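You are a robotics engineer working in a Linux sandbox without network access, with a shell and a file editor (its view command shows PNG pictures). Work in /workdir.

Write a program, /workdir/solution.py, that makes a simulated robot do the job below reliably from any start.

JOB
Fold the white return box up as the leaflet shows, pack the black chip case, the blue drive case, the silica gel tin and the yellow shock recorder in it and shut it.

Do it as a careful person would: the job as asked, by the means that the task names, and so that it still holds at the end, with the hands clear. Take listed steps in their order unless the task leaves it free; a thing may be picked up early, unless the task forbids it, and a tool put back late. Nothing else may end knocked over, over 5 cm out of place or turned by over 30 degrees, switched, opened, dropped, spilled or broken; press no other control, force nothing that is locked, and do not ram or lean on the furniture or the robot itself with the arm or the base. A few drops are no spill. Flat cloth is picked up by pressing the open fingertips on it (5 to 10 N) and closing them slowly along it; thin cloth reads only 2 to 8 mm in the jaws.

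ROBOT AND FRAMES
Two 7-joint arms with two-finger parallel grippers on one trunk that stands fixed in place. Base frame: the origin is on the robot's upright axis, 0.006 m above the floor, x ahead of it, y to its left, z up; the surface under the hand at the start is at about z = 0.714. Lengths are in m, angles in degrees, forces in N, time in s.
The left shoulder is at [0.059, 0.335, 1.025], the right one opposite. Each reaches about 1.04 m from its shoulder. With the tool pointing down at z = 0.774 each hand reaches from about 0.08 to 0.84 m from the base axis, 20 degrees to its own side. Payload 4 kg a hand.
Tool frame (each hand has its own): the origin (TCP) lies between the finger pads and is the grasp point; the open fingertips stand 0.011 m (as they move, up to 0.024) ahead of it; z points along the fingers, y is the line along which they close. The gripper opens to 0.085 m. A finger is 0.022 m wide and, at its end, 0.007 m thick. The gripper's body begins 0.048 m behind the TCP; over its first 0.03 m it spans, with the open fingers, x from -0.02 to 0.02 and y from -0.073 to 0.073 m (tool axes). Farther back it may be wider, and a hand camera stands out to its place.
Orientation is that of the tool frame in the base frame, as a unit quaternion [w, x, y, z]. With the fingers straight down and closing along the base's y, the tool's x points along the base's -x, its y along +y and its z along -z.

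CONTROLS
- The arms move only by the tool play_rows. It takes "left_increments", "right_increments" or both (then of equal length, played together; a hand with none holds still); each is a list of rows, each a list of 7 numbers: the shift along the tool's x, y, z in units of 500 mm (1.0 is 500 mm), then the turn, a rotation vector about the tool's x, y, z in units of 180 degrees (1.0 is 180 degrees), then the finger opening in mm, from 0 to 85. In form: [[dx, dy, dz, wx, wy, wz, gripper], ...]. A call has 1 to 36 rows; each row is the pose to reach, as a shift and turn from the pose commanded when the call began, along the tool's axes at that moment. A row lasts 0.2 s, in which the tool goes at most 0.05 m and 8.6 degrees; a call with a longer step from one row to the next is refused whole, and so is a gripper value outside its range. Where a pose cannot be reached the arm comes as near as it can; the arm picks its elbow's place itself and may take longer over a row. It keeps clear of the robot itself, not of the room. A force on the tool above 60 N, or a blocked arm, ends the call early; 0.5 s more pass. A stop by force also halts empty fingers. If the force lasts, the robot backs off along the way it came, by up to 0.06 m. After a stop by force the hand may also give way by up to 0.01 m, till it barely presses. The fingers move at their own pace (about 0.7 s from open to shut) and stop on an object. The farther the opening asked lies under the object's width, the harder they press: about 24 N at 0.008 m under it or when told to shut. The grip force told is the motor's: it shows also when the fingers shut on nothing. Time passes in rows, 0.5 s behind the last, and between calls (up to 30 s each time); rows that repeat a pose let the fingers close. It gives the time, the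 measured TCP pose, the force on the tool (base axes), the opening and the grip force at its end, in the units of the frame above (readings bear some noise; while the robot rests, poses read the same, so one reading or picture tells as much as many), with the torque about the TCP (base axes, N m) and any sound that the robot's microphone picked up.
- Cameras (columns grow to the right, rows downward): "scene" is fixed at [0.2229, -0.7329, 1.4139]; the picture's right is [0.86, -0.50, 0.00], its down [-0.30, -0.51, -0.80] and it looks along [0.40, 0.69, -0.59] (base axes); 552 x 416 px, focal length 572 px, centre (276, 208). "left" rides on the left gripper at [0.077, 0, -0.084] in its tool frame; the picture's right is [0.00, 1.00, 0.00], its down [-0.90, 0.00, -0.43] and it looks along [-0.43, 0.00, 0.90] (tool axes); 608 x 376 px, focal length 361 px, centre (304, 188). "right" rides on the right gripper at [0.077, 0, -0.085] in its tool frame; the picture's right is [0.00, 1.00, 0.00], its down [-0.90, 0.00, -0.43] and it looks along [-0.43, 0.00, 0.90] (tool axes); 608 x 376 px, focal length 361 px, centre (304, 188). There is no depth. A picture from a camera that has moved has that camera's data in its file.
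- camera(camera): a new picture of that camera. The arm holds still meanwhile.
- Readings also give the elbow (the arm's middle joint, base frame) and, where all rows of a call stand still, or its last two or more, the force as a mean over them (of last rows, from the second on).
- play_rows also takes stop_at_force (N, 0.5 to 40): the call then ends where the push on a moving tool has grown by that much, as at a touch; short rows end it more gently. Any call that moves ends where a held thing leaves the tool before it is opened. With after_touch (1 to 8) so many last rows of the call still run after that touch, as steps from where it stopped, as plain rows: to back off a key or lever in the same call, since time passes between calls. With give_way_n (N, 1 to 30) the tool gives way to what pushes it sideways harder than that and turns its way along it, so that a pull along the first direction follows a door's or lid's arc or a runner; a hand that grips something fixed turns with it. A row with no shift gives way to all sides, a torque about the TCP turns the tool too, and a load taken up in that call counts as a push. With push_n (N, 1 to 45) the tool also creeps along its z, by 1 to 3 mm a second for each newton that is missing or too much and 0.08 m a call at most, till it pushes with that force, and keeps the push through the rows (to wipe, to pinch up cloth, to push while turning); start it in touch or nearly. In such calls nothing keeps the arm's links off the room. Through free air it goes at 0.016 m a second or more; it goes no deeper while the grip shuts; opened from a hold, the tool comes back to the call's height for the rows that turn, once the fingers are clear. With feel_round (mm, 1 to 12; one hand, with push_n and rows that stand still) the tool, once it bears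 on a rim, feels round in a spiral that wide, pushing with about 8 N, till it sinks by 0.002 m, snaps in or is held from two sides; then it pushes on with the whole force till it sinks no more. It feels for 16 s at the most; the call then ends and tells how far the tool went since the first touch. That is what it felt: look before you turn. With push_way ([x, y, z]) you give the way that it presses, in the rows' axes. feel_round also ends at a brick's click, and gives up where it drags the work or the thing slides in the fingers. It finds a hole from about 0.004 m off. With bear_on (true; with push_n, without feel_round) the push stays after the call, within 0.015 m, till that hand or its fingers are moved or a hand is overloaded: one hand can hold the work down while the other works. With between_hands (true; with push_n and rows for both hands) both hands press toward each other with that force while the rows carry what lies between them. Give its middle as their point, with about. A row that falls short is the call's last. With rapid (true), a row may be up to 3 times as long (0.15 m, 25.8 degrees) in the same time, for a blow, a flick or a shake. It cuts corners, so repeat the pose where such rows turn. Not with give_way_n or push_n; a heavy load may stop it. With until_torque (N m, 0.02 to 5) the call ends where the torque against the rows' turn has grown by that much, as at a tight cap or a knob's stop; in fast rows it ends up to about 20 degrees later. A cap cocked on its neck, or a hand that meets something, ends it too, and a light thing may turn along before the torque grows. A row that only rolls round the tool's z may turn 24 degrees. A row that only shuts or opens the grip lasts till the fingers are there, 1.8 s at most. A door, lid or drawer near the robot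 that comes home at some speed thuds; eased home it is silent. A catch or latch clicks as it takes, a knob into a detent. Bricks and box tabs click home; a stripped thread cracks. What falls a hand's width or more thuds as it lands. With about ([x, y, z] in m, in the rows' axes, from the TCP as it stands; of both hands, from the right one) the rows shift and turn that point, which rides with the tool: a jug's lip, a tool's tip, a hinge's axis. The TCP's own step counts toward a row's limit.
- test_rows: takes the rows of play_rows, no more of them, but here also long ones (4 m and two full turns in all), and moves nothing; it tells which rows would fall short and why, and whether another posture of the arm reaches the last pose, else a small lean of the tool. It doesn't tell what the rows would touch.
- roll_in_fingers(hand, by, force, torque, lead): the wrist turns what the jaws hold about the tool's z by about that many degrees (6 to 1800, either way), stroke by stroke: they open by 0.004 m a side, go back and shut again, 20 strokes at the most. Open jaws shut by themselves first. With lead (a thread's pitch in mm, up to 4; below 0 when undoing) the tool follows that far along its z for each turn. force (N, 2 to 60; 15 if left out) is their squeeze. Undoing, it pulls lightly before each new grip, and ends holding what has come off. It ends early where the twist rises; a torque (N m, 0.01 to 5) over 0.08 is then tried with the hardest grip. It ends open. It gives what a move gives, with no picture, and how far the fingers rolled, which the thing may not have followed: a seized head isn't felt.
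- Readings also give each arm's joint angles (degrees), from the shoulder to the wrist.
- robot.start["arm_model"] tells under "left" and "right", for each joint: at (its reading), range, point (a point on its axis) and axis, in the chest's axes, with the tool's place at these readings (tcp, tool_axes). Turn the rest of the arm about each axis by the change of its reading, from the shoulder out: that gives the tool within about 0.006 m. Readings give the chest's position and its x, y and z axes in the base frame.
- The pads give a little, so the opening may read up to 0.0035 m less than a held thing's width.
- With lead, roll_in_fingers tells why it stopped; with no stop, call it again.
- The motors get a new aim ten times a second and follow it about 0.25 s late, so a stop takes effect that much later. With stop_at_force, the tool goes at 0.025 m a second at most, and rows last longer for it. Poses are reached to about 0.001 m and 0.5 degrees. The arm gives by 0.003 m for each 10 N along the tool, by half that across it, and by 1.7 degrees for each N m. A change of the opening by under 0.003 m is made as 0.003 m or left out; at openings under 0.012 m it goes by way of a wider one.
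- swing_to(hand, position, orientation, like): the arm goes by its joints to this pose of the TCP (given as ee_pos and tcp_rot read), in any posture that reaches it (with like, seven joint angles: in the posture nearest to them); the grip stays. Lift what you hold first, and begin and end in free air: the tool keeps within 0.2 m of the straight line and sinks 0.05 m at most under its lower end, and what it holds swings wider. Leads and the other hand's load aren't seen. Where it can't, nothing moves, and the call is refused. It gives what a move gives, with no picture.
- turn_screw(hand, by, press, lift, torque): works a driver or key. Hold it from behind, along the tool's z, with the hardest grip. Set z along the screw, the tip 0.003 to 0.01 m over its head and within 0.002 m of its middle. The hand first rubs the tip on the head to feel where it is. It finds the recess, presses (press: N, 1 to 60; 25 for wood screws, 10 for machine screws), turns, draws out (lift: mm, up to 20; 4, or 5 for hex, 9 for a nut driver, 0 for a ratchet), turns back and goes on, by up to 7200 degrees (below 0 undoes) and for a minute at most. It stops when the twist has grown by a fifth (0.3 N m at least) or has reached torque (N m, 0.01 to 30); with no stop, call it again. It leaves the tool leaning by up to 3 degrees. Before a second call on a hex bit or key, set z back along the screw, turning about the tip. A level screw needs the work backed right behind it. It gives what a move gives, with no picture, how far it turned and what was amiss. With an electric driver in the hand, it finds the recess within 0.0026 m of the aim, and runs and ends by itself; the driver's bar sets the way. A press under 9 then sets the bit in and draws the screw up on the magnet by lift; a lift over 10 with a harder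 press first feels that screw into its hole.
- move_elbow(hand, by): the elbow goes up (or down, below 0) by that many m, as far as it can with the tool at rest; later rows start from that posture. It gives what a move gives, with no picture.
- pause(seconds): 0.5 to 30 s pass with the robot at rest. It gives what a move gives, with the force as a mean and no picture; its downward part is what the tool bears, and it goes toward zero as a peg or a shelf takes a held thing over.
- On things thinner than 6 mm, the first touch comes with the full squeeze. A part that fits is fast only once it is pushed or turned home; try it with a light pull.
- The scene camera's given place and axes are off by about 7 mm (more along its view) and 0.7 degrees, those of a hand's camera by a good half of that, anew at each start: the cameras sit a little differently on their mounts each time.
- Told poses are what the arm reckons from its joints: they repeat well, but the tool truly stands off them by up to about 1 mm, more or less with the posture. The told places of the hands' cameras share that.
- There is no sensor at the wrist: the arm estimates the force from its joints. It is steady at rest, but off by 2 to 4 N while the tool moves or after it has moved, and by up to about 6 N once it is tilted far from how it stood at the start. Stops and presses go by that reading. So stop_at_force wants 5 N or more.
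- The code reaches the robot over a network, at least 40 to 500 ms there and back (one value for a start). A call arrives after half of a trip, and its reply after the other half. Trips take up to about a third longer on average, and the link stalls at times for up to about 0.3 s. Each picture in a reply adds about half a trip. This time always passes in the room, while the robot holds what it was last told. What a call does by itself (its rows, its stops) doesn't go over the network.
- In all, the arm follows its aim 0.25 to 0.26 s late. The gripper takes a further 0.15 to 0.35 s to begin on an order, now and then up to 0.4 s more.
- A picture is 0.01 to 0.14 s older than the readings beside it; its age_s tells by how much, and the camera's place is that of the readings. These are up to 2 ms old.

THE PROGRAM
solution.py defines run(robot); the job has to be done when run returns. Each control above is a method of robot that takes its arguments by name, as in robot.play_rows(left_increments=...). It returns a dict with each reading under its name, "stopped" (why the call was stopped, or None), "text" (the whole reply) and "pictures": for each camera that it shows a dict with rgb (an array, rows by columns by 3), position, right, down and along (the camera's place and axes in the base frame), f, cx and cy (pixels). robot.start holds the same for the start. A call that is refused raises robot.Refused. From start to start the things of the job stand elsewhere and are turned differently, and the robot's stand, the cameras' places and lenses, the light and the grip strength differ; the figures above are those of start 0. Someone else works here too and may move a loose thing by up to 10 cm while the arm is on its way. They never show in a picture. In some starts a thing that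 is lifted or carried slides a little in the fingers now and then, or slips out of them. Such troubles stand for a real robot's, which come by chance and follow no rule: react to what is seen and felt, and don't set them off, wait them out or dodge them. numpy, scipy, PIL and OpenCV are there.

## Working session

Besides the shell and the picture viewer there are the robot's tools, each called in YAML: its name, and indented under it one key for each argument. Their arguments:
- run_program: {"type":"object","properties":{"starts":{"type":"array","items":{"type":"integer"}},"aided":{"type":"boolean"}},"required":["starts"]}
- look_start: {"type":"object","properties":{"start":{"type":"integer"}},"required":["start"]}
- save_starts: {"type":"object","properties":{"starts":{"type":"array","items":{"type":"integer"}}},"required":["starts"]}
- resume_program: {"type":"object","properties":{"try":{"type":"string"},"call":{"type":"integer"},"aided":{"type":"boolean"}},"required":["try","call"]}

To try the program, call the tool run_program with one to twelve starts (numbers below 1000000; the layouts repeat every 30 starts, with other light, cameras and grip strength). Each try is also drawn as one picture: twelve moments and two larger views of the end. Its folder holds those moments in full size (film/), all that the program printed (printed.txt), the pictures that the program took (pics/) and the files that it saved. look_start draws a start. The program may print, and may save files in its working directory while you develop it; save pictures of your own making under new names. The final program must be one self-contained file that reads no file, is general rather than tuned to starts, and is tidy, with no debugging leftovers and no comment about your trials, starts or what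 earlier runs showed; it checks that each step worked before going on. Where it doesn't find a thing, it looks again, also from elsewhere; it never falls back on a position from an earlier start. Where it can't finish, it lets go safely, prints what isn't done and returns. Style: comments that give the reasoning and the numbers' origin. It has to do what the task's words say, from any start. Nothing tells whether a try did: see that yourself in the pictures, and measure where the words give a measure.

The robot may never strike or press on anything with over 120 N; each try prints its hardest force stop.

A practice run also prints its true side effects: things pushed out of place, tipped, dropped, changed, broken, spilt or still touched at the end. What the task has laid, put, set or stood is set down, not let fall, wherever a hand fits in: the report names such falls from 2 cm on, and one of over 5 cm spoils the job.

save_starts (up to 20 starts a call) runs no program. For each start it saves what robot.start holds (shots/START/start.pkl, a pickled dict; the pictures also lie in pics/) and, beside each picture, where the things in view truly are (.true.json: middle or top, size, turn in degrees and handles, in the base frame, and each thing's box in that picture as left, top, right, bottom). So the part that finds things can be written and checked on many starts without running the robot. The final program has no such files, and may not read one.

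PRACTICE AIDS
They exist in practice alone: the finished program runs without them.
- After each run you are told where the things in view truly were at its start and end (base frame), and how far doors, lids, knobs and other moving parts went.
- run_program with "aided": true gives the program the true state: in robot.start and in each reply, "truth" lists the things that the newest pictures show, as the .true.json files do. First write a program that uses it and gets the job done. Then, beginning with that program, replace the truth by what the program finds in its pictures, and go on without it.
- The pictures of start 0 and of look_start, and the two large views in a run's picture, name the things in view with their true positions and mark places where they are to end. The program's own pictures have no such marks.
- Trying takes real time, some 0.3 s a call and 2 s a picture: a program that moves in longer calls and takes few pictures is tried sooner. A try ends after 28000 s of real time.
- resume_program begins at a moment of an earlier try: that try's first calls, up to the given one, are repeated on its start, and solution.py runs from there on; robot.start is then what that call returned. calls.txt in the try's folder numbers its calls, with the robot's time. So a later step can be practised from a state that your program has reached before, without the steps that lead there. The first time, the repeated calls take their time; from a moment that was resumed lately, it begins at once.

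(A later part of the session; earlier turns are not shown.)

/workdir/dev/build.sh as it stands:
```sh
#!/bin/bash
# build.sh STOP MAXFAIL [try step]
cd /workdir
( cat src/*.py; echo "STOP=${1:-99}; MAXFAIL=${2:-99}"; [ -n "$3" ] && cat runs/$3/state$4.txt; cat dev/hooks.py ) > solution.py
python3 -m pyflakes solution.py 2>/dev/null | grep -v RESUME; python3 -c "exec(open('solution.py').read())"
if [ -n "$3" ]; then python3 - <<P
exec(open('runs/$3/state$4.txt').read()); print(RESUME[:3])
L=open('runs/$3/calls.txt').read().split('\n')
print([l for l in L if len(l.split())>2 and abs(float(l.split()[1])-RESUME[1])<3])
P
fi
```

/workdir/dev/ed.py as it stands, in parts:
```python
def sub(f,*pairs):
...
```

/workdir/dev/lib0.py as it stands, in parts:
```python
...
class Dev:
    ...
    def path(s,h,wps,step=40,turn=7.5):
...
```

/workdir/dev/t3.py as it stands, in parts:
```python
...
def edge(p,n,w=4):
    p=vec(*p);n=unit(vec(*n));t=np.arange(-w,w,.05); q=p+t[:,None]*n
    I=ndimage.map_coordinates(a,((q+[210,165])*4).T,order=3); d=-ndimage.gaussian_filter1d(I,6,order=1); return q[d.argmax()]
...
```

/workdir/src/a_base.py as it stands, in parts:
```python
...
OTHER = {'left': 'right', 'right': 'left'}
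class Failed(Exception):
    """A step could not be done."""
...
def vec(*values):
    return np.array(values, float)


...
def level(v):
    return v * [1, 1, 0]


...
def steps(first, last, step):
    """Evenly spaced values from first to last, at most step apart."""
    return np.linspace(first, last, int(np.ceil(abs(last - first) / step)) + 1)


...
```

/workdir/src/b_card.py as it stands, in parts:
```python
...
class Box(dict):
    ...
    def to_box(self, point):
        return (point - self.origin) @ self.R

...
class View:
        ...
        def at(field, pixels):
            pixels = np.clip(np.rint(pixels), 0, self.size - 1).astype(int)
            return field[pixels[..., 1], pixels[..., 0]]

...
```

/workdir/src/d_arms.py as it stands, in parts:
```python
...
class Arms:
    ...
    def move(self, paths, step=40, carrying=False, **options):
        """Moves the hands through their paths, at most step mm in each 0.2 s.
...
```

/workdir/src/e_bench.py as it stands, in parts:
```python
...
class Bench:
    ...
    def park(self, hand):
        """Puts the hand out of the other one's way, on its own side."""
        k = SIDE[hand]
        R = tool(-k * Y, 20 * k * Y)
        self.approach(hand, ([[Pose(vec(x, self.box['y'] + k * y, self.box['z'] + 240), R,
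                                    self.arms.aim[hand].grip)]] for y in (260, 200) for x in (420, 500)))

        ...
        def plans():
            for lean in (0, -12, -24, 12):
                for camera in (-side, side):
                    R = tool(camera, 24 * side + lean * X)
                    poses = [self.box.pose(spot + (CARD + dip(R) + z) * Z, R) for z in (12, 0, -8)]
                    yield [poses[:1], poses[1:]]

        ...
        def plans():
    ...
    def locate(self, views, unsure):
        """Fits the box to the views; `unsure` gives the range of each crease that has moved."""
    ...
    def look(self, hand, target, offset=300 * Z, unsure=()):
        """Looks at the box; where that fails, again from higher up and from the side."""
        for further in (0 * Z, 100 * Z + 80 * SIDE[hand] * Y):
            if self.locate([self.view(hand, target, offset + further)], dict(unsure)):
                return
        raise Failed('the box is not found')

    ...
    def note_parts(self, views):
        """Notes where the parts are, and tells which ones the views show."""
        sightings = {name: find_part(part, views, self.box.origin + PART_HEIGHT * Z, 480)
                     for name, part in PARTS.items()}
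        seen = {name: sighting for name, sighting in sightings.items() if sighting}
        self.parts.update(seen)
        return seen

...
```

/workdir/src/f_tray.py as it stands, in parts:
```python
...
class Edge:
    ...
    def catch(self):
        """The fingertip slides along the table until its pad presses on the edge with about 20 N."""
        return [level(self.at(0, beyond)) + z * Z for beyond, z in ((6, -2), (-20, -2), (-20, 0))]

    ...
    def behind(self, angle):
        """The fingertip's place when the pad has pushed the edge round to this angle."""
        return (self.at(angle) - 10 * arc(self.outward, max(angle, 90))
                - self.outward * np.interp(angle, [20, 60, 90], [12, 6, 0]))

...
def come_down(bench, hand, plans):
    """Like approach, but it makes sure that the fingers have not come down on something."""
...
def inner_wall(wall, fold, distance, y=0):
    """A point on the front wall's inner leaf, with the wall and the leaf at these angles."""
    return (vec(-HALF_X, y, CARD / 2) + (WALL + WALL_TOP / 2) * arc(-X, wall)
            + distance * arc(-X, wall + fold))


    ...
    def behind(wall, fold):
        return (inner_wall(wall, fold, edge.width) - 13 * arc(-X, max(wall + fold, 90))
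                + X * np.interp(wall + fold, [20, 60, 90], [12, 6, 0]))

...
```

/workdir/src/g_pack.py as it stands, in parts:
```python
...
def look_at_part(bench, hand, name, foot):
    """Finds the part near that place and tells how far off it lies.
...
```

```bash
cd /workdir && cat src/f_tray.py src/g_pack.py
```

```text
# ---------------------------------------------------------- finding the blank

def find_blank(bench):
    """Finds the blank, the table and the parts, and how the hand cameras really sit."""
    arms, mounts = bench.arms, list(bench.mounts.values())
    free = {'x': 20, 'y': 20, 'z': 20, 'yaw': 5}
    for hand, y in (('left', 230), ('right', -130)):
        R = tool(-SIDE[hand] * Y, CAMERA_TILT * SIDE[hand] * Y)
        arms.swing(hand, Pose(vec(530, y, 1270) - R @ CAMERA, R, OPEN))
    high = [bench.picture(hand) for hand in HANDS]
    box = Box.flat(x=0, y=0, z=718, yaw=0)
    box = search_place(box, high, grid(steps(300, 750, 15), steps(-200, 380, 15), steps(-60, 110, 5)), 7,
                       np.flatnonzero(RIM_INNER & (RIM_CREASE == ''))[::3])
    box = search_place(box, high, box.place + grid(steps(-15, 15, 3), steps(-15, 15, 3), steps(-5, 5, 1)), 3)
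    box = fit(box, high, free, (8, 5, 3, 2), mounts)
    if support(box, high) < 0.6:
        raise Failed('the flat box is not found')
    bench.box = box
    # Near views with the cameras turned another way tell their shifts from their tilts.
    near = [bench.view(hand, vec(50, 0, 0), box.R.T @ vec(0, 110 * k, 290), rolls)
            for hand, k in SIDE.items() for rolls in ((150, 120, 90, 60), (-30, 0, 30))]
    bench.box = fit(box, high + near, free, (6, 3, 2, 2), mounts)
    if min(support(bench.box, [view]) for view in near) < 0.6:
        raise Failed('the box has moved')
    bench.note_parts(high)
    bench.table = Table(bench.box, high, bench.parts.values())


def shift_blank(bench):
    """Slides the blank under one finger until its floor is on the table and within reach."""
    wrists = {'left': [(130, 150, 350), (0, 215, 330), (-125, 150, 350)],
              'right': [(130, -150, 350), (140, -70, 350), (0, -215, 330), (-240, 0, 330)]}
    shifts = grid(steps(-120, 120, 8), steps(-120, 120, 8), [0])
    places = bench.box.place + shifts
    costs = bench.cost_of_places(places, wrists, -12)
    for name, edge in EDGES.items():
        if bench.box[name] < 20:
            spots = edge.at(0) + np.outer([-40, 0, 40], np.cross(edge.outward, Z))
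            costs += 30 * bench.table.brink(placed(spots, places)).min(1)
    shift = shifts[costs.argmin()]
    if costs[len(costs) // 2] - costs.min() > 6:
        bench.hold('left', 40 * X, bench.box.R.T @ unit(shift))
        arms = bench.arms
        before, pressed = tip_of(arms.at['left']), arms.aim['left']
        arms.move({'left': [shifted(pressed, 8 * Z), shifted(pressed, shift + 8 * Z)]}, 10)
        bench.box['x'], bench.box['y'], _ = bench.box.origin + tip_of(arms.at['left']) - before
        bench.release()


# ------------------------------------------------------------ walls and ears

class Edge:
    """The free edge of a panel with a level crease, worked with the pad of one open finger."""

    GRIP = 30

    def __init__(self, crease, outward, width):
        self.crease, self.outward, self.width = crease + CARD / 2 * Z, outward, width

    def at(self, angle, beyond=0):
        return self.crease + (self.width + beyond) * arc(self.outward, angle)

    def catch(self):
        """The fingertip slides along the table until its pad presses on the edge with about 20 N."""
        return [level(self.at(0, beyond)) + z * Z for beyond, z in ((6, -2), (-20, -2), (-20, 0))]

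    def scoop(self, lift):
        """Friction lifts the edge; let go, it stays some 8 degrees up and a fingertip fits under it."""
        return [*(self.at(a, -20) for a in steps(3, lift, 7)),
                self.at(35, -3), self.at(22, 3), self.at(15, 8), level(self.at(0, 8)) - Z, level(self.at(0, -10)) - Z]

    def behind(self, angle):
        """The fingertip's place when the pad has pushed the edge round to this angle."""
        return (self.at(angle) - 10 * arc(self.outward, max(angle, 90))
                - self.outward * np.interp(angle, [20, 60, 90], [12, 6, 0]))

    def plans(self, bench, hand, paths):
        """The paths at those spots along the edge where the finger has room on the table."""
        def crowding(shift):
            finger = self.at(0, 15) + np.outer(shift + vec(-11, 0, 11), along)
            return (excess(16 - bench.gap_to_parts(bench.box.to_base(finger)).min())
                    + 10 * bench.table.brink(bench.box.to_base(self.at(0) + shift * along)))

        along = np.cross(self.outward, Z)
        along *= np.sign(along @ bench.toward_shoulder(hand, self.at(0)))
        ways = grid([0, 20, -20, 40, -40, 60, -60], [0, 10, 20, 30, -15], [-1, 1])
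        for shift, lean, camera in sorted(ways, key=lambda w: 4 * crowding(w[0]) + abs(w[0]) / 8 + abs(w[1])):
            R = turn(np.cross(Z, along), lean) @ tool(camera * along, 10 * self.outward)
            aside = np.sign(R[:, 1] @ self.outward) * self.GRIP / 2
            yield [[bench.box.pose(point + shift * along + dip(R) * Z, R, self.GRIP, aside) for point in path]
                   for path in paths]


EDGES = {'left side': Edge(HALF_Y * Y, Y, WALL), 'right side': Edge(-HALF_Y * Y, -Y, WALL),
         'front wall': Edge(-(HALF_X + WALL + WALL_TOP / 2) * X, -X, INNER_WALL + WALL_TOP / 2)}


def come_down(bench, hand, plans):
    """Like approach, but it makes sure that the fingers have not come down on something."""
    free = bench.arms.force[hand][2]
    plan = bench.approach(hand, plans)
    if bench.arms.force[hand][2] - free > 9:
        raise Failed(f'something is under the {hand} hand')
    return plan


def half_of(hand):
    """The creases on one side, with the range that each may be in."""
    return {hand + ' side': (0, 112), hand + ' front ear': (-50, 110), hand + ' back ear': (-50, 110)}


def look_at_half(bench, hand):
    bench.look(hand, vec(0, 130 * SIDE[hand], 0), vec(0, 20 * SIDE[hand], 300), half_of(hand))


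def fold_side(bench, hand):
    """Bends one side wall to 165 degrees for 10 s, from where it springs back to upright."""
    name, outward, arms = hand + ' side', SIDE[hand] * Y, bench.arms
    edge = EDGES[name]
    shift_blank(bench)
    bench.hold(OTHER[hand], -32 * outward, outward)
    look_at_half(bench, hand)
    angle = bench.box[name]
    beside = edge.at(angle) + 7 * outward + (8 if angle < 20 else -10) * Z
    _, catch, scoop, bend, ease = come_down(bench, hand, edge.plans(bench, hand, [
        [beside], edge.catch(), edge.scoop(55),
        [edge.behind(a) for a in steps(max(angle, 14), 165, 8)],
        [edge.behind(a) for a in steps(165, 66, 17)] + [edge.at(66, 20)]]))
    if angle < 20:
        arms.move({hand: catch}, 5)
        arms.move({hand: scoop[:-5]}, 5)
        arms.move({hand: scoop[-5:]}, 7)
    arms.move({hand: bend}, 10)
    arms.wait(10)
    arms.move({hand: ease})
    bench.box[name] = 92
    look_at_half(bench, hand)
    bench.expect(name, 86, 112)


def bend_ear(bench, hand, end, angle, seconds):
    """Sweeps an ear inward with a shut fingertip, low down so as to spare the side's crease."""
    def outer(a):
        return vec(j * sin(a), k * cos(a), 0)

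    def spot(R, a, gap=0):
        # A finger that leans over the ear meets its top edge, 35 mm higher, first.
        thickness = 11 * abs(outer(a) @ R[:, :2]).sum() + excess(35 * outer(a) @ R[:, 2] / -R[2, 2])
        return (vec(j * EAR_X, k * HALF_Y, 14) + np.interp(a, [30, 120], [50, 42]) * outer(a + 90)
                + (CARD / 2 + gap + thickness) * outer(a))

    def plans():
        # Up to 45 degrees, a push on the top edge would wedge the ear's foot against the card below.
        way = bench.toward_shoulder(hand, vec(j * 130, k * 100, 0))
        for a in (0, 45):
            way = unit(way + excess(-way @ outer(a)) * outer(a))
        for lean in (0, 10, 20, 30):
            for camera in (X, -X):
                R = tool(camera, lean * way + 3 * outer(20))
                yield [[bench.box.pose(point, R) for point in path] for path in (
                    [spot(R, start, 8)], [spot(R, a) for a in steps(start, angle, 14)],
                    [spot(R, a) for a in steps(angle, 70, 20)] + [spot(R, 70) + 55 * Z])]

    name, k, j = f'{hand} {end} ear', SIDE[hand], 1 if end == 'back' else -1
    start = bench.box[name]
    _, bend, ease = come_down(bench, hand, plans())
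    bench.arms.move({hand: bend})
    bench.arms.wait(seconds)
    bench.arms.move({hand: ease})
    bench.box[name] = 92


def straighten_side(bench, hand):
    """Bending its ears leaves a side leaning out by some 6 degrees: pushes it back upright."""
    def plans():
        for lean in (0, -12, -24):
            for camera in (X, -X):
                poses = [bench.box.pose(vec(0, SIDE[hand] * y, 35), tool(camera, lean * X)) for y in (132, 109)]
                yield [poses[:1], poses[1:] * 3 + poses[:1]]

    bench.arms.move({hand: bench.approach(hand, plans())[1]}, 6)


def fold_ears(bench, hand):
    """Folds both ears of one side in, just past square so that they don't push the walls out."""
    shift_blank(bench)
    if bench.holder != OTHER[hand]:
        bench.hold(OTHER[hand], -32 * SIDE[hand] * Y, 0 * Y)
        look_at_half(bench, hand)
    for end, angle in (('front', 161), ('back', 165)):
        now = bench.box[f'{hand} {end} ear']
        if now < 88:
            bend_ear(bench, hand, end, angle, 5 if now < 60 else 15)
    straighten_side(bench, hand)
    look_at_half(bench, hand)
    bench.expect(hand + ' front ear', 80, 105)
    bench.expect(hand + ' back ear', 88, 108)


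def inner_wall(wall, fold, distance, y=0):
    """A point on the front wall's inner leaf, with the wall and the leaf at these angles."""
    return (vec(-HALF_X, y, CARD / 2) + (WALL + WALL_TOP / 2) * arc(-X, wall)
            + distance * arc(-X, wall + fold))


def look_at_front(bench):
    bench.look('right', vec(-70, -20, 0), vec(0, -130, 290),
               {'front wall': (0, 96), 'inner wall': (-10, 100)})


def raise_front(bench):
    """Lifts the front wall by the edge of its inner leaf and holds it upright for 8 s."""
    def behind(wall, fold):
        return (inner_wall(wall, fold, edge.width) - 13 * arc(-X, max(wall + fold, 90))
                + X * np.interp(wall + fold, [20, 60, 90], [12, 6, 0]))

    arms, edge = bench.arms, EDGES['front wall']
    shift_blank(bench)
    bench.hold('left', vec(40, 10, 0), -X)
    look_at_front(bench)
    _, catch, scoop, lift, ease = come_down(bench, 'right', edge.plans(bench, 'right', [
        [edge.at(0, 7) + 8 * Z], edge.catch(), edge.scoop(65),
        [behind(0, f) for f in steps(20, 50, 6)]
        + [behind(a, np.interp(a, [40, 90], [50, 36])) for a in steps(6, 90, 6)],
        [behind(a, np.interp(a, [40, 85], [20, 35])) for a in steps(85, 40, 8)] + [vec(-155, 0, 115)]]))
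    arms.move({'right': catch}, 5)
    arms.move({'right': scoop[:-5]}, 5)
    arms.move({'right': scoop[-5:]}, 7)
    arms.move({'right': lift}, 11)
    arms.wait(8)
    arms.move({'right': ease})
    bench.box.update({'front wall': 51, 'wall top': 7, 'inner wall': 10})
    look_at_front(bench)
    bench.expect('front wall', 38, 96)


def at_front(hand):
    """Ways (y, tool axes) for a hand to stand over the front wall beside the other one."""
    side = SIDE[hand] * Y
    for lean in (0, -12, 12):
        yield 55 * side[1], tool(side, 12 * side + lean * X)
        yield 45 * side[1], tool(-side, 30 * side + lean * X)


def lock_front(bench):
    """Rolls the inner leaf over the ears and presses its tabs into the floor's slots.

    The right finger rolls it down inside and the left jaws draw it toward the
    wall.  The slots are barely wider than the tabs, so the right finger bears on
    the wall's top while the jaws close the last 4 mm: the tabs drop in as they pass.
    """
    def rolls():
        for y, R in at_front('right'):
            aside = FINGER_THICKNESS * np.sign(R[0, 1])
            angles = [(a, np.interp(a, [40, 88], [20, 45])) for a in steps(40, 88, 6)]
            angles += [(88, f) for f in steps(53, 126, 7)]
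            points = [inner_wall(a, f, np.interp(f, [45, 100], [36, 45]), y) for a, f in angles]
            yield [[box.pose(point, R, 0, aside) for point in [vec(-160, y, 115)] + points],
                   [box.pose(vec(-81, y, z + dip(R)), R) for z in (100, 56)]]

    def squeezes():
        for y, R in at_front('left'):
            # The outer pad stays at the wall while the jaws close, so that the box isn't shoved.
            yield [[box.pose(vec(-60, y, 75), R, 70)],
                   [box.pose(vec(min(-88.5 + max(grip, 10) / 2, -60), y, 8 + dip(R)), R, grip)
                    for grip in (70, 52, 40, 28, 20, 11) for _ in range(2)]]

    if not bench.holder:
        look_at_front(bench)
        bench.hold('left', vec(40, 10, 0), -X)
    arms, box = bench.arms, bench.box
    roll, (above, on_top) = bench.approach('right', rolls())
    arms.move({'right': roll}, 12)
    box.update({'front wall': 90, 'wall top': 63, 'inner wall': 63})
    bench.release()
    (astride,), squeeze = bench.approach('left', squeezes())
    arms.move({'left': squeeze[:1]}, 12)
    arms.move({'left': squeeze}, 4)
    arms.move({'right': [above, on_top]}, 20)
    for depth in (18, 23, 27, 30):
        if arms.clicks < 2:
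            arms.move({'right': [shifted(on_top, -depth * Z)]}, 3)
            for grip in (7, 0, 11):
                arms.grip('left', grip)
            arms.move({'right': [shifted(on_top, 3 * Z)]}, 6)
    arms.move({'left': squeeze[::-2]}, 8)
    arms.move({'right': [shifted(on_top, -27 * Z)] * 10}, 3)
    arms.move({'left': [astride], 'right': [above]}, 12)
    if arms.clicks < 2:
        raise Failed('the tabs have not clicked')
    bench.locked = dict.fromkeys(('front wall', 'wall top', 'inner wall', 'left front ear', 'right front ear'), 90)
    box.update(bench.locked)
    bench.park('right')
    bench.look('left', vec(0, 0, 0), vec(0, 40, 300))
    bench.expect('front wall', 85, 95)


# -------------------------------------------------------------------- packing
# The flap will sweep down to x = -60 and the wings to y = 92, so the parts keep inside that.

SPOTS = grid([-28, 38], [-39, 39], [CARD])
OVER_THE_WALLS = 66 * Z
Way = namedtuple('Way', 'cost hand pick put')


def gripping(foot, closing, lean, width):
    """The hand round a part, closing along that heading and leaning across it."""
    camera = turn(Z, closing) @ Y
    R = tool(camera, lean * camera)
    return Pose(foot + 12 * level(R[:, 2]) + (2.5 + dip(R)) * Z - tip_ahead(width) * R[:, 2], R, width)


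def in_box(bench, name):
    return (abs(bench.box.to_box(bench.parts[name].at)[:2]) < [HALF_X - 10, HALF_Y - 10]).all()


def ways_to_pack(bench, name, spot):
    """The ways to take the part and set it down at that spot, best first."""
    def cost(hand, pose, play):
        return strain(hand, wrist_of(pose)) * 2 + bench.crowding(opened(pose, min(pose.grip + play, OPEN)), name)

    part, sighting, box = PARTS[name], bench.parts[name], bench.box
    foot = level(sighting.at) + (box['z'] + CARD * in_box(bench, name)) * Z
    ways = []
    for hand in HANDS:
        for across, lean in grid(range(0, 360, 30 if part.round else 90), [0, -12, 12, -24, 24, -36]):
            pick = gripping(foot, sighting.yaw + across, lean, part.width if across % 180 else part.length)
            if stretch(hand, pick) > REACH - 15:
                continue
            picking = cost(hand, pick, 20) + abs(lean) / 6 + excess(pick.grip - 51) / 3 + 3 * (hand == 'left')
            for closing in range(0, 360, 90):
                put = gripping(box.to_base(spot), box['yaw'] + closing, lean, pick.grip)
                lengthwise = (closing - across) % 180 == 0
                rolls = [lean_and_roll(hand, pose)[1] for pose in (pick, put)]
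                ways.append(Way(picking + cost(hand, put, 8) + abs(rolls[1] - rolls[0]) / 60
                                + excess(np.abs(rolls).max() - 100) / 20
                                + lengthwise * excess(part.length - 51) * (1 if spot[0] < 0 else 0.2),
                                hand, pick, put))
    return sorted(ways, key=lambda way: way.cost)


def plan_packing(bench, name):
    """The ways to pack this part at the spot that leaves the best ones for the others."""
    waiting = [other for other in bench.parts if other not in bench.packed]
    free = [k for k in range(len(SPOTS)) if k not in bench.packed.values()]
    ways = [[ways_to_pack(bench, other, SPOTS[k]) for k in free] for other in waiting]
    _, choices = linear_sum_assignment([[each[0].cost if each else 1000 for each in row] for row in ways])
    choice = choices[waiting.index(name)]
    if not ways[waiting.index(name)][choice]:
        raise Failed(f'the {name} is out of reach')
    return free[choice], ways[waiting.index(name)][choice]


def survey(bench, name):
    """Looks at the box and the parts from high up, and from elsewhere until that part is seen."""
    for hand, target in (('right', vec(0, -110, 0)), ('left', vec(0, -40, 0)),
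                         ('right', vec(-150, -150, 0)), ('right', vec(120, -200, 0))):
        bench.park(OTHER[hand])
        view = bench.view(hand, target, 430 * Z)
        bench.locate([view], {})
        if name in bench.note_parts([view]):
            return
    raise Failed(f'the {name} is not found')


def look_at_part(bench, hand, name, foot):
    """Finds the part near that place and tells how far off it lies.

    It looks from where the hand is, and then from beside there, since a label may glare.
    """
    here = bench.arms.aim[hand]
    for aside in (0, 50, -50):
        if aside:
            bench.arms.move({hand: [shifted(here, 20 * Z), shifted(here, 20 * Z + aside * here.R[:, 1])]})
        sighting = find_part(PARTS[name], [bench.picture(hand)], foot + PART_HEIGHT * Z, 90)
        if aside:
            bench.arms.move({hand: [shifted(here, 20 * Z), here]})
        if sighting:
            bench.parts[name] = sighting
            return level(sighting.at - foot)
    raise Failed(f'the {name} is not where it should be')


def pack(bench, name):
    """Carries the part just over the walls and sets it down on the box's floor."""
    def plan(way):
        pick, put, shut = way.pick, way.put, way.pick.grip - 8
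        swing = lean_and_roll(hand, put)[1] - lean_and_roll(hand, pick)[1]
        wide = opened(pick, min(pick.grip + 20, OPEN))
        return [[shifted(wide, OVER_THE_WALLS)], [wide], [pick],
                [Pose(pick.tcp + t * level(put.tcp - pick.tcp) + OVER_THE_WALLS, turn(Z, t * swing) @ pick.R, shut)
                 for t in np.linspace(0, 1, 5)], [opened(put, shut)]]

    arms = bench.arms
    survey(bench, name)
    spot, ways = plan_packing(bench, name)
    hand, planned = ways[0].hand, bench.parts[name]
    bench.park(OTHER[hand])
    _, (wide,), (pick,), carry, down = bench.approach(hand, [plan(way) for way in ways[:20] if way.hand == hand])
    off = look_at_part(bench, hand, name, planned.at - PART_HEIGHT * Z)
    turned = not PARTS[name].round and abs(wrap(bench.parts[name].yaw - planned.yaw, 180)) > 10
    if np.linalg.norm(off) > 10 or turned:
        raise Failed(f'the {name} has been moved')
    arms.move({hand: [shifted(wide, off + 25 * Z), shifted(wide, off)]}, 14)
    arms.grip(hand, carry[0].grip)
    if not -5 < arms.at[hand].grip - pick.grip < 4:
        raise Failed(f'the {name} is not in the jaws')
    arms.move({hand: carry}, 30, carrying=True)
    arms.move({hand: [shifted(down[0], 12 * Z), shifted(down[0], 6 * Z)] + down}, 20, carrying=True)
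    arms.grip(hand, pick.grip + 8)
    arms.move({hand: [shifted(arms.aim[hand], 90 * Z)]}, 25)
    if np.linalg.norm(look_at_part(bench, hand, name, bench.box.to_base(SPOTS[spot]))) > 10:
        raise Failed(f'the {name} is not in its place')
    bench.packed[name] = spot
```

```bash
cd /workdir && cat src/h_lid.py src/z_run.py dev/hooks.py dev/ed.py
```

```text
# -------------------------------------------------------------------- the lid

UPRIGHT = (72, 18)      # back wall and lid while the wings are bent


def on_lid(wall, lid, distance, y=0, inward=0):
    """A point on the lid, or that far off it, with the back wall and the lid at these angles."""
    return (vec(HALF_X, y, CARD / 2) + BACK_WALL * arc(X, wall) + distance * arc(X, wall + lid)
            + inward * arc(X, wall + lid + 90))


def lid_angles(box):
    return vec(box['back wall'], box['lid'])


def pinch(bench, hand, thickness):
    """Shuts the jaws on card of that thickness."""
    bench.arms.grip(hand, 0)
    if not -2.2 < bench.arms.at[hand].grip - thickness < 5:
        raise Failed(f'the {hand} jaws have missed the card')


def let_off(bench, hand):
    bench.arms.grip(hand, 26)
    bench.arms.move({hand: [backed(bench.arms.aim[hand], 60)]}, 25)


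def grip_front(bench, stances):
    """The right jaws take the front wall, in the first stance (camera's side, lean) that they can."""
    grips = [opened(bench.box.pose(vec(-EAR_X, -68, 36), tool(camera, -lean * Y)), 36) for camera, lean in stances]
    _, grip = bench.approach('right', [[[backed(grip, 70)], [grip]] for grip in grips])
    bench.arms.move({'right': grip}, 18)
    pinch(bench, 'right', 10)


def slide_tray(bench, wrists):
    """Slides the tray by its front wall to where the wrists can get to these points of the box frame."""
    box, grip = bench.box, bench.arms.aim['right']
    tip, R = box.to_box(tip_of(grip)), box.R.T @ grip.R
    wrists = {**wrists, 'right': wrists.get('right', []) + [box.to_box(wrist_of(grip))]}
    places = box.place + grid(steps(-180, 180, 15), steps(-180, 180, 15), steps(-66, 42, 6))
    # Outside 5 to 25 degrees the hands' last joints come near their ends.
    costs = bench.cost_of_places(places, wrists, 20) + excess(abs(places[:, 2] - 15) - 10) / 2
    for place in places[np.argsort(costs)[:200:10]]:
        way = [box.but(dict(zip(('x', 'y', 'yaw'), box.place + t * (place - box.place))))
               for t in np.linspace(0, 1, 16)]
        path = [between.pose(tip, R) for between in way]
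        if bench.arms.can('right', path):
            bench.arms.move({'right': path}, 10)
            bench.box = way[-1]
            return


def look_at_lid(bench):
    bench.look('left', vec(90, 30, 40), vec(-90, 110, 330), {'back wall': (0, 80)})


def raise_lid(bench):
    """Tips the tray so that a finger gets under the lid, and holds the back wall upright for 10 s."""
    def tipped(angle, press=0):
        edge, R = box.to_base((-88, 0, 0)), turn(box.R @ Y, -angle)
        return Pose(edge + R @ (grip.tcp - edge) - press * Z, R @ grip.R, 0)

    def plans():
        # The finger bears on the left wing, so near its crease that this doesn't bend.
        lift = [on_lid(a, 0, np.interp(a, [20, 90], [88, 110]), np.interp(a, [20, 70], [122, 112]),
                       np.interp(a, [20, 90], [-25, -8.5])) for a in steps(24, 90, 6)]
        lift += [on_lid(90, a, 110, 112, -8.5) for a in steps(7, 28, 7)]
        ease = [on_lid(a, (a - 50) * 0.7, 110, np.interp(a, [62, 86], [135, 114]), -12) for a in steps(86, 62, 4)]
        for lean in (0, -12, -24):
            yield [[box.pose(point, tool(-Y, 30 * Y + lean * X)) for point in path] for path in (
                [(225, 168, 12)], [(225, 130, 12)], [(225, 122, 25)], lift, ease + [ease[-1] + vec(10, 70, 0)])]

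    arms = bench.arms
    bench.parts.clear()
    bench.park('left')
    bench.look('right', vec(0, -20, 0))
    grip_front(bench, [(camera, lean) for lean in (20, 0) for camera in (Y, -Y)])
    slide_tray(bench, {'left': [(225, 297, 301), (45, 280, 450)]})
    look_at_lid(bench)
    box, grip = bench.box, arms.aim['right']
    _, under, take, lift, ease = bench.approach('left', plans())
    arms.move({'right': [tipped(a) for a in steps(2, 10, 2)]})
    arms.move({'left': under}, 15)
    arms.move({'left': take, 'right': [tipped(0, 7)]}, 3)
    arms.move({'left': lift})
    arms.wait(10)
    arms.move({'left': ease})
    arms.move({'right': [grip]}, 4)
    box.update({'back wall': 40, 'lid': 10})
    look_at_lid(bench)
    bench.expect('back wall', 30, 70)


def wing_grip(box, hand, angle, grip=0, lid=UPRIGHT, distance=127, beyond=32):
    """The hand over a wing at that angle, leaning out along it so as to clear the flap."""
    side = SIDE[hand] * Y
    R = turn(Z, SIDE[hand] * angle)
    return opened(box.pose(on_lid(*lid, distance) + WING_Y * side + beyond * R @ side,
                           R @ tool(-side, 25 * side)), grip)


def flap_grip(box, angle, grip=0, lid=UPRIGHT):
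    """The hand over the flap at that angle, its fingertips 10 mm from the crease."""
    along = sum(lid) + angle
    return opened(box.pose(on_lid(*lid, LID, 35) + 10 * arc(X, along), tool(-Y, (90 - along) * X)), grip)


def bend_wings_and_flap(bench):
    """Stands the lid upright by its left wing, and bends each wing and the flap in the jaws."""
    def roll(hand, first, last):
        return [wing_grip(box, hand, a) for a in steps(first, last, 7)]

    def leave_wing(hand):
        """Creases have some 8 degrees of friction: let go from the bent side, a wing stays square."""
        arms.grip(hand, 24)
        arms.move({hand: [wing_grip(box, hand, 100, 24, distance=160, beyond=75)]})
        box[hand + ' wing'] = 91

    arms = bench.arms
    slide_tray(bench, {'left': [(184, 270, 420), (13, -57, 480), (-136, 35, 247), (92, 141, 347)],
                       'right': [(-83, -281, 291), (87, -270, 483), (13, 57, 480), (-227, 0, 360)]})
    look_at_lid(bench)
    box, rest = bench.box, lid_angles(bench.box)
    _, straddle, stand, _ = bench.approach('left', [[
        [wing_grip(box, 'left', 0, 70, rest, 108, 90)], [wing_grip(box, 'left', 0, 70, rest, 108)],
        [shifted(wing_grip(box, 'left', 0, 70 - 56 * t, rest + t * (UPRIGHT - rest), 108),
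                 -7 * t * box.R @ X) for t in np.linspace(0, 1, 10)], roll('left', 0, 156)]])
    arms.move({'left': straddle}, 20)
    arms.move({'left': stand + [shifted(wing_grip(box, 'left', 0, 14), -7 * box.R @ X)]})
    arms.move({'left': [wing_grip(box, 'left', 0)]}, 3)
    pinch(bench, 'left', CARD)
    box['back wall'], box['lid'] = UPRIGHT
    let_off(bench, 'right')
    _, straddle, _ = bench.approach('right', [[
        [wing_grip(box, 'right', 0, 50, distance=170, beyond=70)], [wing_grip(box, 'right', 0, 50)],
        roll('right', 0, 156)]])
    arms.move({'right': straddle}, 20)
    pinch(bench, 'right', CARD)
    # Past 70 degrees the hands would meet, so they go on in turn.
    arms.move({hand: roll(hand, 0, 70) for hand in HANDS})
    for hand, back in (('right', 70), ('left', 100)):
        arms.move({hand: roll(hand, 70, 156)})
        arms.wait(15)
        arms.move({hand: roll(hand, 156, back)})
    leave_wing('left')

    _, straddle = bench.approach('left', [[[backed(flap_grip(box, 0, 60), 65)], [flap_grip(box, 0, 60)]]])
    arms.move({'left': straddle}, 20)
    pinch(bench, 'left', CARD)
    arms.move({'right': roll('right', 70, 100)})
    leave_wing('right')
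    bench.look('right', vec(-20, -20, 30), vec(-80, -70, 300))
    grip_front(bench, [(-Y, 38), (-Y, 28)])
    # With the lid leaning back, the hand can bend the flap that far and still point downward.
    box, leaning = bench.box, vec(48, 12)
    arms.move({'left': [flap_grip(box, 60 * t, 0, UPRIGHT + t * (leaning - UPRIGHT)) for t in np.linspace(0.1, 1, 12)]
               + [flap_grip(box, a, 0, leaning) for a in steps(67, 109, 7)]})
    arms.wait(10)
    arms.move({'left': [flap_grip(box, a, 0, leaning) for a in steps(102, 63, 7)]})
    let_off(bench, 'left')
    box.update({'back wall': 46, 'lid': 11, 'flap': 63})
    bench.look('left', vec(90, 30, 40), vec(-90, 110, 330), {'back wall': (20, 80), 'flap': (0, 100)})
    bench.expect('flap', 50, 100)


def lower_lid(bench):
    """The left finger swings the lid forward, till the flap hangs just over the front wall."""
    def behind(wall, lid, gap=0, y=78):
        return bench.box.pose(on_lid(wall, lid, 60, y, -8.5 - gap), tool(-Y, 45 * Y))

    arms, rest = bench.arms, lid_angles(bench.box)
    arms.move({'right': [shifted(arms.aim['right'], -6 * Z)]}, 3)
    _, push = bench.approach('left', [[
        [behind(*rest, 22, 150)],
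        [behind(*(rest + t * ((90, 25) - rest)), excess(22 - 44 * t)) for t in np.linspace(0, 1, 10)]
        + [behind(90, a) for a in steps(30, 45, 5)]]])
    arms.move({'left': push})
    let_off(bench, 'right')
    arms.move({'left': [behind(90, a) for a in steps(45, 66, 5)]})
    bench.box.update({'back wall': 90, 'lid': 62})
    bench.look('right', vec(-30, -20, 50), vec(-110, -130, 250), {'lid': (40, 85)})
    arms.move({'left': [behind(90, 70)]}, 4)


def shut_lid(bench):
    """Tucks the flap in behind the front wall and presses the lid down flush.

    One right fingertip bends the flap in and draws it down, while the left
    hand backs the box.  Then the right hand rocks about that fingertip, so
    that the other one comes down on the lid.
    """
    def tucking(point, lean):
        return box.pose(point, tool(camera, -lean * X), 50, -25 * camera[1])

    def on_flap(lid, flap):
        return on_lid(90, lid, LID) + 24 * arc(X, 90 + lid + flap) + CARD / 2 * arc(X, lid + flap)

    def backing(x, z=44):
        return box.pose(vec(x + FINGER_THICKNESS, 0, z), tool(-Y, 25 * Y))

    lower_lid(bench)
    arms, box, camera = bench.arms, bench.box, -Y
    # Lid, flap, and how far each hand aims past its place to make up for the arms' give.
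    stages = ((69, 72, 1), (70, 82, 2), (71, 92, 3), (71, 100, 4), (75, 100, 4), (79, 100, 4), (80.5, 98, 4))
    _, touch, tuck = bench.approach('right', [[
        [tucking(on_flap(67, 63) + 50 * Z, 30)], [tucking(on_flap(68, 63), 30)],
        [tucking(on_flap(lid, flap) + give * X, 30) for lid, flap, give in stages]]])
    arms.move({'right': touch}, 10)
    arms.move({'left': [shifted(arms.aim['left'], box.R @ vec(5, 0, 25))]}, 8)
    arms.move({'left': [backing(110, 100), backing(110)]})
    arms.move({'left': [backing(92)]}, 5)
    arms.move({'right': tuck[:4], 'left': [backing(92 - give) for *_, give in stages[:4]]}, 3)
    arms.move({'right': tuck[4:], 'left': [backing(92 - give) for *_, give in stages[4:]]}, 3)
    rocks = ((22, 4), (16, 2), (10, 0), (5, -2), (0, -4), (-4, -4))
    pivot = vec(on_flap(80.5, 98)[0], 0, 57)
    arms.move({'right': [tucking(pivot + give * X, lean) for lean, give in rocks],
               'left': [backing(92 - excess(give)) for _, give in rocks]}, 3)
    arms.wait(5)
    arms.move({'right': [shifted(arms.aim['right'], 25 * Z)], 'left': [backing(110)]}, 5)
    box.update({'back wall': 89, 'lid': 91, 'flap': 88})
    bench.park('left')
    bench.look('right', vec(0, 0, 50), vec(-110, -130, 250), {'lid': (20, 96)})
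    bench.expect('lid', 86, 96)
    bench.park('right')


# -------------------------------------------------------------------- the job

ATTEMPTS = 4
STEPS = [
    ('finding the flat box', find_blank),
    ('bringing it within reach', lambda bench: None),
    ('folding the right side', fold_side, 'right'),
    ('folding the left side', fold_side, 'left'),
    ('folding the left ears', fold_ears, 'left'),
    ('folding the right ears', fold_ears, 'right'),
    ('raising the front wall', raise_front),
    ('locking the front wall', lock_front),
    *((f'packing the {name}', pack, name) for name in PARTS),
    ('raising the back wall and the lid', raise_lid),
    ('folding the wings and the flap', bend_wings_and_flap),
    ('shutting the lid', shut_lid),
]


def let_go(bench):
    """Takes all push off the hands, opens them if they grip, and draws them back."""
    arms, bench.holder = bench.arms, None
    arms.move({hand: [opened(arms.at[hand], arms.aim[hand].grip)] for hand in HANDS}, 5)
    for hand in HANDS:
        if arms.at[hand].grip > arms.aim[hand].grip + 1.5:
            arms.grip(hand, min(arms.at[hand].grip + 20, OPEN))
        if bench.box and bench.box.gap([arms.at[hand]]) < 40:
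            arms.move({hand: [backed(arms.aim[hand], 50)]}, 15)
    if bench.box:
        for hand in HANDS:
            bench.park(hand)


def attempt(bench, step, *details):
    try:
        step(bench, *details)
        return True
    except (Failed, bench.robot.Refused) as trouble:
        print('Trouble:', trouble)
        return False


def work(bench, todo):
    for k, (name, *step) in enumerate(todo):
        for _ in range(ATTEMPTS):
            if attempt(bench, *step):
                break
            attempt(bench, let_go)
        else:
            print('Not done:', ', '.join(name for name, *_ in todo[k:]))
            return
    print('The box is folded, packed and shut.')


def run(robot):
    work(Bench(robot), STEPS)

# ======== development hooks
import pickle, base64, zlib, traceback, time, os
np.set_printoptions(precision=1, suppress=True, linewidth=200)
SH={'left side':'LS','right side':'RS','left front ear':'LFE','right front ear':'RFE','left back ear':'LBE','right back ear':'RBE','front wall':'FW','wall top':'WT','inner wall':'IW','back wall':'BW','lid':'LID','left wing':'LW','right wing':'RW','flap':'FL'}
TRUE={}; SEEN={}; NOW={'t':0,'n':0,'pic':0}; B=[None]; THINGS={}
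def log(*a):
    with open('log.txt','a') as f: print(*a,file=f)
def v(a,n=0): return '['+' '.join(f'{x:.{n}f}' for x in a)+']'
def eat(r):
    NOW['t']=r.get('t',NOW['t']); fresh=set()
    for t in r.get('truth',[]):
        n=t['name'].replace('white return box','').replace('lid wing','wing').replace('lid flap','flap').strip()
        if n in SH: TRUE[n]=t['now']; fresh.add(n)
        elif n=='': TRUE.update(x=t['centre'][0]*1e3,y=t['centre'][1]*1e3,z=(t['centre'][2]+sum(t['foot_top_z']))/3*1e3-1.5,yaw=wrap(t['yaw']+90),tilt=t['tilt'])
        else: THINGS[n]=t
    NOW['fresh']=fresh
    if 'left_joint angles' in r: NOW['j']={h:r[h+'_joint angles'] for h in HANDS}
def changes():
    o=''
    for n,x in TRUE.items():
        if n!='z' and abs(x-SEEN.get(n,0))>1.5: o+=f"{SH.get(n,n)}={x:.0f} "; SEEN[n]=x
    return o
class Proxy:
    def __init__(s,r): s.r=r; s.start=r.start; s.Refused=r.Refused; eat(r.start)
    def __getattr__(s,name):
        def call(**kw):
            r=getattr(s.r,name)(**kw); NOW['n']+=1
            if name=='test_rows':
                if 'short' in r['text']: log('    test',r['text'].replace(' hand would fall short','').replace(' at its end (1 is at the shoulder)','')[:100],v(NOW['j'][list(kw)[0][:-11]]))
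                return r
            eat(r); o=f"  {NOW['t']:.0f}s "
            if name=='camera':
                NOW['pic']+=1; o+=f"pic{NOW['pic']} {kw['camera']} "
            elif B[0].box:
                b=B[0].box
                for h in HANDS:
                    if h+'_increments' in kw or r.get('stopped'):
                        p=Pose(1000*np.array(r[h+'_ee_pos']),Rotation.from_quat(np.roll(r[h+'_tcp_rot'],-1)).as_matrix(),1000*r[h+'_gripper_width'])
                        o+=f"{h[0]}{v(b.to_box(tip_of(p)))} F{v(r[h+'_wrist_force']@b.R)} g{p.grip:.{int(p.grip<12)}f} L{v(-57.3*np.arcsin(p.R[:,2]@b.R)[:2])}c{heading(p.R[:,0]@b.R):.0f} "
            ex=[l[:140] for l in r['text'].split('\n') if name!='camera' and not l.startswith(('t:','left_','right_','chest','left joints','right joints'))]
            log(o+changes(),*ex)
            return r
        return call
_locate=Bench.locate
def locate(s,views,unsure):
    before=s.box; t0=time.process_time(); ok=_locate(s,views,unsure)
    if TRUE:
        log('  LOOK',ok,'sup %.2f'%support(s.box,views),'err',v([s.box[k]-TRUE[k] for k in('x','y','z','yaw')],1),*[f"{SH[n]} {s.box[n]:.0f}/{TRUE[n]:.0f}"+'!'*int(abs(s.box[n]-TRUE[n])>4) for n in NOW['fresh'] if n in unsure or abs(s.box[n]-TRUE[n])>4],'%.1fs'%(time.process_time()-t0))
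    else: log('  LOOK',ok,'sup %.2f'%support(s.box,views),v(s.box.place),*[f"{SH[n]} {s.box[n]:.0f}" for n in unsure])
    pickle.dump(dict(views=[x.raw for x in views],before=dict(before),after=dict(s.box),true=dict(TRUE),unsure=unsure,things=THINGS,mounts=s.mounts),open(f"look{NOW['pic']:03d}.pkl",'wb'))
    return ok
Bench.locate=locate
_vinit=View.__init__
def vinit(s,picture,hand,poses,mount):
    _vinit(s,picture,hand,poses,mount); s.raw=(picture,hand,{h:tuple(p) for h,p in poses.items()})
View.__init__=vinit
_note=Bench.note_parts
def note(s,views,*a):
    seen=_note(s,views,*a)
    log('  PARTS',*[f"{n[:5]} {x.score:.2f}{v(s.box.to_box(x.at)[:2])}"+(f"e{np.linalg.norm(x.at[:2]-1e3*np.array(THINGS[n]['centre'][:2])):.0f}" if n in THINGS else '') for n,x in seen.items()])
    pickle.dump(dict(views=[x.raw for x in views],after=dict(s.box),true=dict(TRUE),things=THINGS,mounts=s.mounts),open(f"parts{NOW['pic']:03d}.pkl",'wb'))
    return seen
Bench.note_parts=note
def plain(o):
    if isinstance(o,(Pose,Sighting)): return ('@',type(o).__name__,[plain(x) for x in o])
    if isinstance(o,Box): return ('@','Box',dict(o))
    if isinstance(o,(Bench,Arms,Table)): return ('#',type(o).__name__,{k:plain(x) for k,x in vars(o).items() if k!='robot'})
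    if isinstance(o,dict): return {k:plain(x) for k,x in o.items()}
    if isinstance(o,np.ndarray): return ('A',str(o.dtype),(o.round() if o.size>1000 else o).tolist())
    if isinstance(o,np.generic): return o.item()
    return o
def rich(o):
    if isinstance(o,dict): return {k:rich(x) for k,x in o.items()}
    if isinstance(o,tuple) and o and isinstance(o[0],str):
        if o[0]=='A': return np.array(o[2],o[1])
        if o[0]=='@': return Box(o[2]) if o[1]=='Box' else globals()[o[1]](*map(rich,o[2]))
        if o[0]=='#':
            x=object.__new__(globals()[o[1]]); vars(x).update(rich(o[2])); return x
    return o
_attempt=attempt
def attempt(bench,step,*d):
    k=[i for i,s in enumerate(STEPS) if tuple(s[1:])==(step,*d)]
    if k:
        k=k[0]
        if not os.path.exists(f'state{k}.txt'): open(f'state{k}.txt','w').write('RESUME='+repr((k,NOW['t'],NOW['n'],base64.b64encode(zlib.compress(pickle.dumps(plain(bench))))))+'\n')
        if k>=STOP: raise SystemExit
        log(f"== {k} {STEPS[k][0]} t={NOW['t']}")
    def wrapped(*a):
        try: step(*a)
        except (Failed,bench.robot.Refused) as e:
            log('FAILED',step.__name__,*d,e); NOW['fails']=NOW.get('fails',0)+1
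            if NOW['fails']>MAXFAIL: raise SystemExit
            raise
    return _attempt(bench,wrapped,*d)
def run(robot):
    robot=Proxy(robot); k=0
    if robot.start.get('t',1)>0:
        k,NOW['t'],NOW['n'],blob=RESUME; b=rich(pickle.loads(zlib.decompress(base64.b64decode(blob)))); b.robot=b.arms.robot=robot
        for n,x in vars(Bench(robot)).items(): vars(b).setdefault(n,x)
    else: b=Bench(robot)
    B[0]=b
    try: work(b,STEPS[k:]); log('END',NOW['t'])
    except SystemExit: log('STOP',NOW['t'])
    except Exception: log('CRASH',traceback.format_exc())
    if not os.path.exists(f'state{len(STEPS)}.txt'): open(f'state{len(STEPS)}.txt','w').write('RESUME='+repr((len(STEPS),NOW['t'],NOW['n'],base64.b64encode(zlib.compress(pickle.dumps(plain(b))))))+'\n')
def sub(f,*pairs):
    p='/workdir/'+(f if '/' in f else 'src/'+f)+'.py'; s=open(p).read()
    for a,b in zip(pairs[::2],pairs[1::2]):
        if isinstance(a,tuple):
            i=s.find(a[0]); j=s.find(a[1],i+1) if a[1] else len(s)
            if i<0 or j<0: print('MISSING',f,a); continue
            s=s[:i]+b+s[j:]
        elif s.count(a)!=1: print('COUNT',f,s.count(a),repr(a[:80]))
        else: s=s.replace(a,b)
    open(p,'w').write(s)
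```

```bash
cd /workdir && cat > tmp/e1.py <<'E'
import sys; sys.path.insert(0,'/workdir/dev')
from ed import sub
sub('g_pack',
('def survey(','def look_at_part('),
'''def survey(bench, name):
    """Looks at the box and the parts from high up, and from elsewhere until that part is seen."""
    last_seen = level(bench.box.to_box(bench.parts[name].at)) if name in bench.parts else -200 * Y
    for hand, target in (('right', 0.8 * last_seen), ('left', vec(0, -40, 0)), ('right', vec(-150, -150, 0)),
                         ('right', vec(120, -200, 0)), ('right', vec(0, -320, 0))):
        bench.park(OTHER[hand])
        known, view = bench.box, bench.view(hand, target, 430 * Z)
        moved = not bench.locate([view], {}) or np.linalg.norm(bench.box.place - known.place) > 7
        if moved:
            bench.look(hand, vec(0, 0, 0))
        else:
            bench.box = known   # the near view that this came from is the more exact one
        if name in bench.note_parts([view]):
            return
    raise Failed(f'the {name} is not found')


''')
sub('f_tray',
('    def scoop(self','    def behind(self'),
'''    def scoop(self, lift):
        """Friction lifts the edge; let go, it stays some 8 degrees up and a fingertip fits under it."""
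        return [*(self.at(a, -20) for a in steps(3, lift, 7)), self.at(35, -3), self.at(22, 3), self.at(15, 8),
                *(level(self.at(0, beyond)) - Z for beyond in (8, -10))]

''',
'''    _, catch, scoop, bend, ease = come_down(bench, hand, edge.plans(bench, hand, [
        [beside], edge.catch(), edge.scoop(55),''',
'''    _, scoop, bend, ease = come_down(bench, hand, edge.plans(bench, hand, [
        [beside], edge.catch() + edge.scoop(55) if angle < 20 else [],''',
'''    if angle < 20:
        arms.move({hand: catch}, 5)
        arms.move({hand: scoop[:-5]}, 5)
        arms.move({hand: scoop[-5:]}, 7)
''','''    arms.move({hand: scoop}, 5)
''',
("    _, catch, scoop, lift, ease = come_down(bench, 'right'","    arms.move({'right': lift}, 11)"),
'''    box = bench.box
    if box['front wall'] > 38:
        return
    free_edge = inner_wall(box['front wall'], box['wall top'] + box['inner wall'], edge.width)
    flat = free_edge[2] < 18
    angles = [(0, f) for f in steps(20, 50, 6)] + [(a, np.interp(a, [40, 90], [50, 36])) for a in steps(6, 90, 6)]
    _, scoop, lift, ease = come_down(bench, 'right', edge.plans(bench, 'right', [
        [edge.at(0, 7) + 8 * Z if flat else free_edge - vec(7, 0, 10)], edge.catch() + edge.scoop(65) if flat else [],
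        [behind(*pair) for pair in angles if inner_wall(*pair, edge.width)[2] > free_edge[2]],
        [behind(a, np.interp(a, [40, 85], [20, 35])) for a in steps(85, 40, 8)] + [vec(-155, 0, 115)]]))
    arms.move({'right': scoop}, 5)
''')
E
python3 tmp/e1.py; dev/build.sh 99 3; ls runs | tail -8; cat dev/dry.py | head -60
```

```text
052_start3
053_start0
053_start12
053_start15
053_start24
053_start3
053_start8
054_start3
import sys,os
os.chdir('/workdir'); exec(open('solution.py').read()); exec(open(f'runs/{sys.argv[1]}/state{sys.argv[2]}.txt').read()); os.chdir('tmp')
b=rich(pickle.loads(zlib.decompress(base64.b64decode(RESUME[3]))))
class Mock:
    Refused=KeyError
    def __init__(s): s.p=dict(b.arms.aim); s.t=0
    def reply(s):
        r=dict(stopped=None,text='heard: click')
        for h,p in s.p.items():
            r.update({h+'_ee_pos':p.tcp/1e3,h+'_tcp_rot':np.roll(Rotation.from_matrix(p.R).as_quat(),1),h+'_gripper_width':(p.grip+7.9)/1e3,h+'_wrist_force':[0,0,2*max(0,b.box['z']+3-tip_of(p)[2])],h+'_joint angles':[0]*7})
        return r
    def play_rows(s,**kw):
        for h in HANDS:
            if h+'_increments' in kw:
                rows=np.array(kw[h+'_increments']); r=rows[-1]; p=s.p[h]; assert 0<=rows[:,6].min() and rows[:,6].max()<=85
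                s.p[h]=Pose(p.tcp+p.R@r[:3]*500,p.R@Rotation.from_rotvec(r[3:6]*np.pi).as_matrix(),r[6])
        s.t+=len(rows)*.2+.7
        return s.reply()
    def test_rows(s,**kw): return dict(text='')
    def pause(s,seconds): s.t+=seconds; return s.reply()
    def swing_to(s,hand,position,orientation,like):
        s.p[hand]=Pose(1e3*np.array(position),Rotation.from_quat(np.roll(orientation,-1)).as_matrix(),s.p[hand].grip); return s.reply()
m=b.robot=b.arms.robot=Mock(); b.arms.clicks=0; b.arms.take(m.reply())
for k,x in vars(Bench(type('R',(),dict(start=m.reply())))).items(): vars(b).setdefault(k,x)
Bench.picture=lambda s,h:None; Bench.locate=lambda s,*a:True; Bench.note_parts=lambda s,*a:s.parts; Bench.expect=lambda *a:None
def find_part(part,views,mid,half):
    n=[n for n in PARTS if PARTS[n] is part][0]; return Sighting(1,mid,b.parts[n].yaw if np.linalg.norm(mid-b.parts[n].at)<9 else b.box['yaw']+90)
_pp=plan_packing
def plan_packing(bench,name):
    k,w=_pp(bench,name); x=w[0]; print('   ',v(bench.parts[name].at),k,x.hand,'cost %.0f g%.0f lean %.0f'%(x.cost,x.pick.grip,np.degrees(np.arccos(-x.pick.R[2,2]))),v([heading(p.R[:,0]) for p in x[2:4]])); return k,w
for name,f,*a in STEPS[int(sys.argv[2]):]:
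    t0=time.time(); m.t=0
    try: f(b,*a)
    except Failed as e: print('FAILED',e,[x.lineno for x in traceback.extract_tb(e.__traceback__)])
    print(name,'cpu %.1f sim %.0f'%(time.time()-t0,m.t),v(b.box.place))
```

```bash
cd /workdir && cat runs/053_start12/log.txt | grep -v '^    test' | cut -c1-170 | awk 'NR<=400' | grep -n '==' ; ls tmp | head -50
```

```text
1:== 0 finding the flat box t=0.0
11:== 1 bringing it within reach t=20.1
20:== 2 folding the right side t=42.6
39:== 3 folding the left side t=89.2
59:== 4 folding the left ears t=139.9
73:== 5 folding the right ears t=181.3
96:== 6 raising the front wall t=238.6
119:== 7 locking the front wall t=294.1
134:== 8 packing the black chip case t=342.6
155:== 9 packing the blue drive case t=384.1
171:== 10 packing the silica gel tin t=409.0
187:== 11 packing the yellow shock recorder t=434.8
218:== 12 raising the back wall and the lid t=483.9
241:== 13 folding the wings and the flap t=531.0
286:== 14 shutting the lid t=660.7
avg.npy
e1.py
m.png
m1.png
p.py
q.py
s0.png
```

```bash
cd /workdir && cat > tmp/e1.py <<'E'
import sys; sys.path.insert(0,'/workdir/dev')
from ed import sub
sub('f_tray',
('        return [*(self.at(a, -20) for','    def behind(self'),
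'''        up = [self.at(a, -20) for a in [*steps(3, lift, 7), lift, lift, lift, lift]]
        down = [self.at(35, -3), self.at(22, 3), self.at(15, 8)]
        return up + down + [level(self.at(0, beyond)) - Z for beyond in (8, -10)]

''')
E
python3 tmp/e1.py; dev/build.sh 99 3; python3 dev/dry.py 053_start12 2
```

```text
folding the right side cpu 0.5 sim 46 [485 74 40]
folding the left side cpu 0.5 sim 48 [485 74 40]
folding the left ears cpu 0.3 sim 38 [485 74 40]
folding the right ears cpu 0.4 sim 52 [485 74 40]
raising the front wall cpu 0.5 sim 50 [485 74 40]
locking the front wall cpu 0.1 sim 49 [485 74 40]
    [510 -156 727] 3 right cost 3 g51 lean 0 [24 40]
packing the black chip case cpu 3.5 sim 22 [485 74 40]
    [580 -143 727] 0 right cost 4 g32 lean 0 [101 130]
packing the blue drive case cpu 2.0 sim 20 [485 74 40]
    [704 -74 727] 1 right cost 7 g46 lean 12 [51 40]
packing the silica gel tin cpu 0.9 sim 20 [485 74 40]
    [831 -58 727] 2 right cost 7 g36 lean 36 [13 -50]
packing the yellow shock recorder cpu 0.1 sim 22 [485 74 40]
raising the back wall and the lid cpu 0.7 sim 47 [485 74 22]
folding the wings and the flap cpu 0.6 sim 118 [485 74 22]
shutting the lid cpu 0.1 sim 61 [485 74 22]
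```

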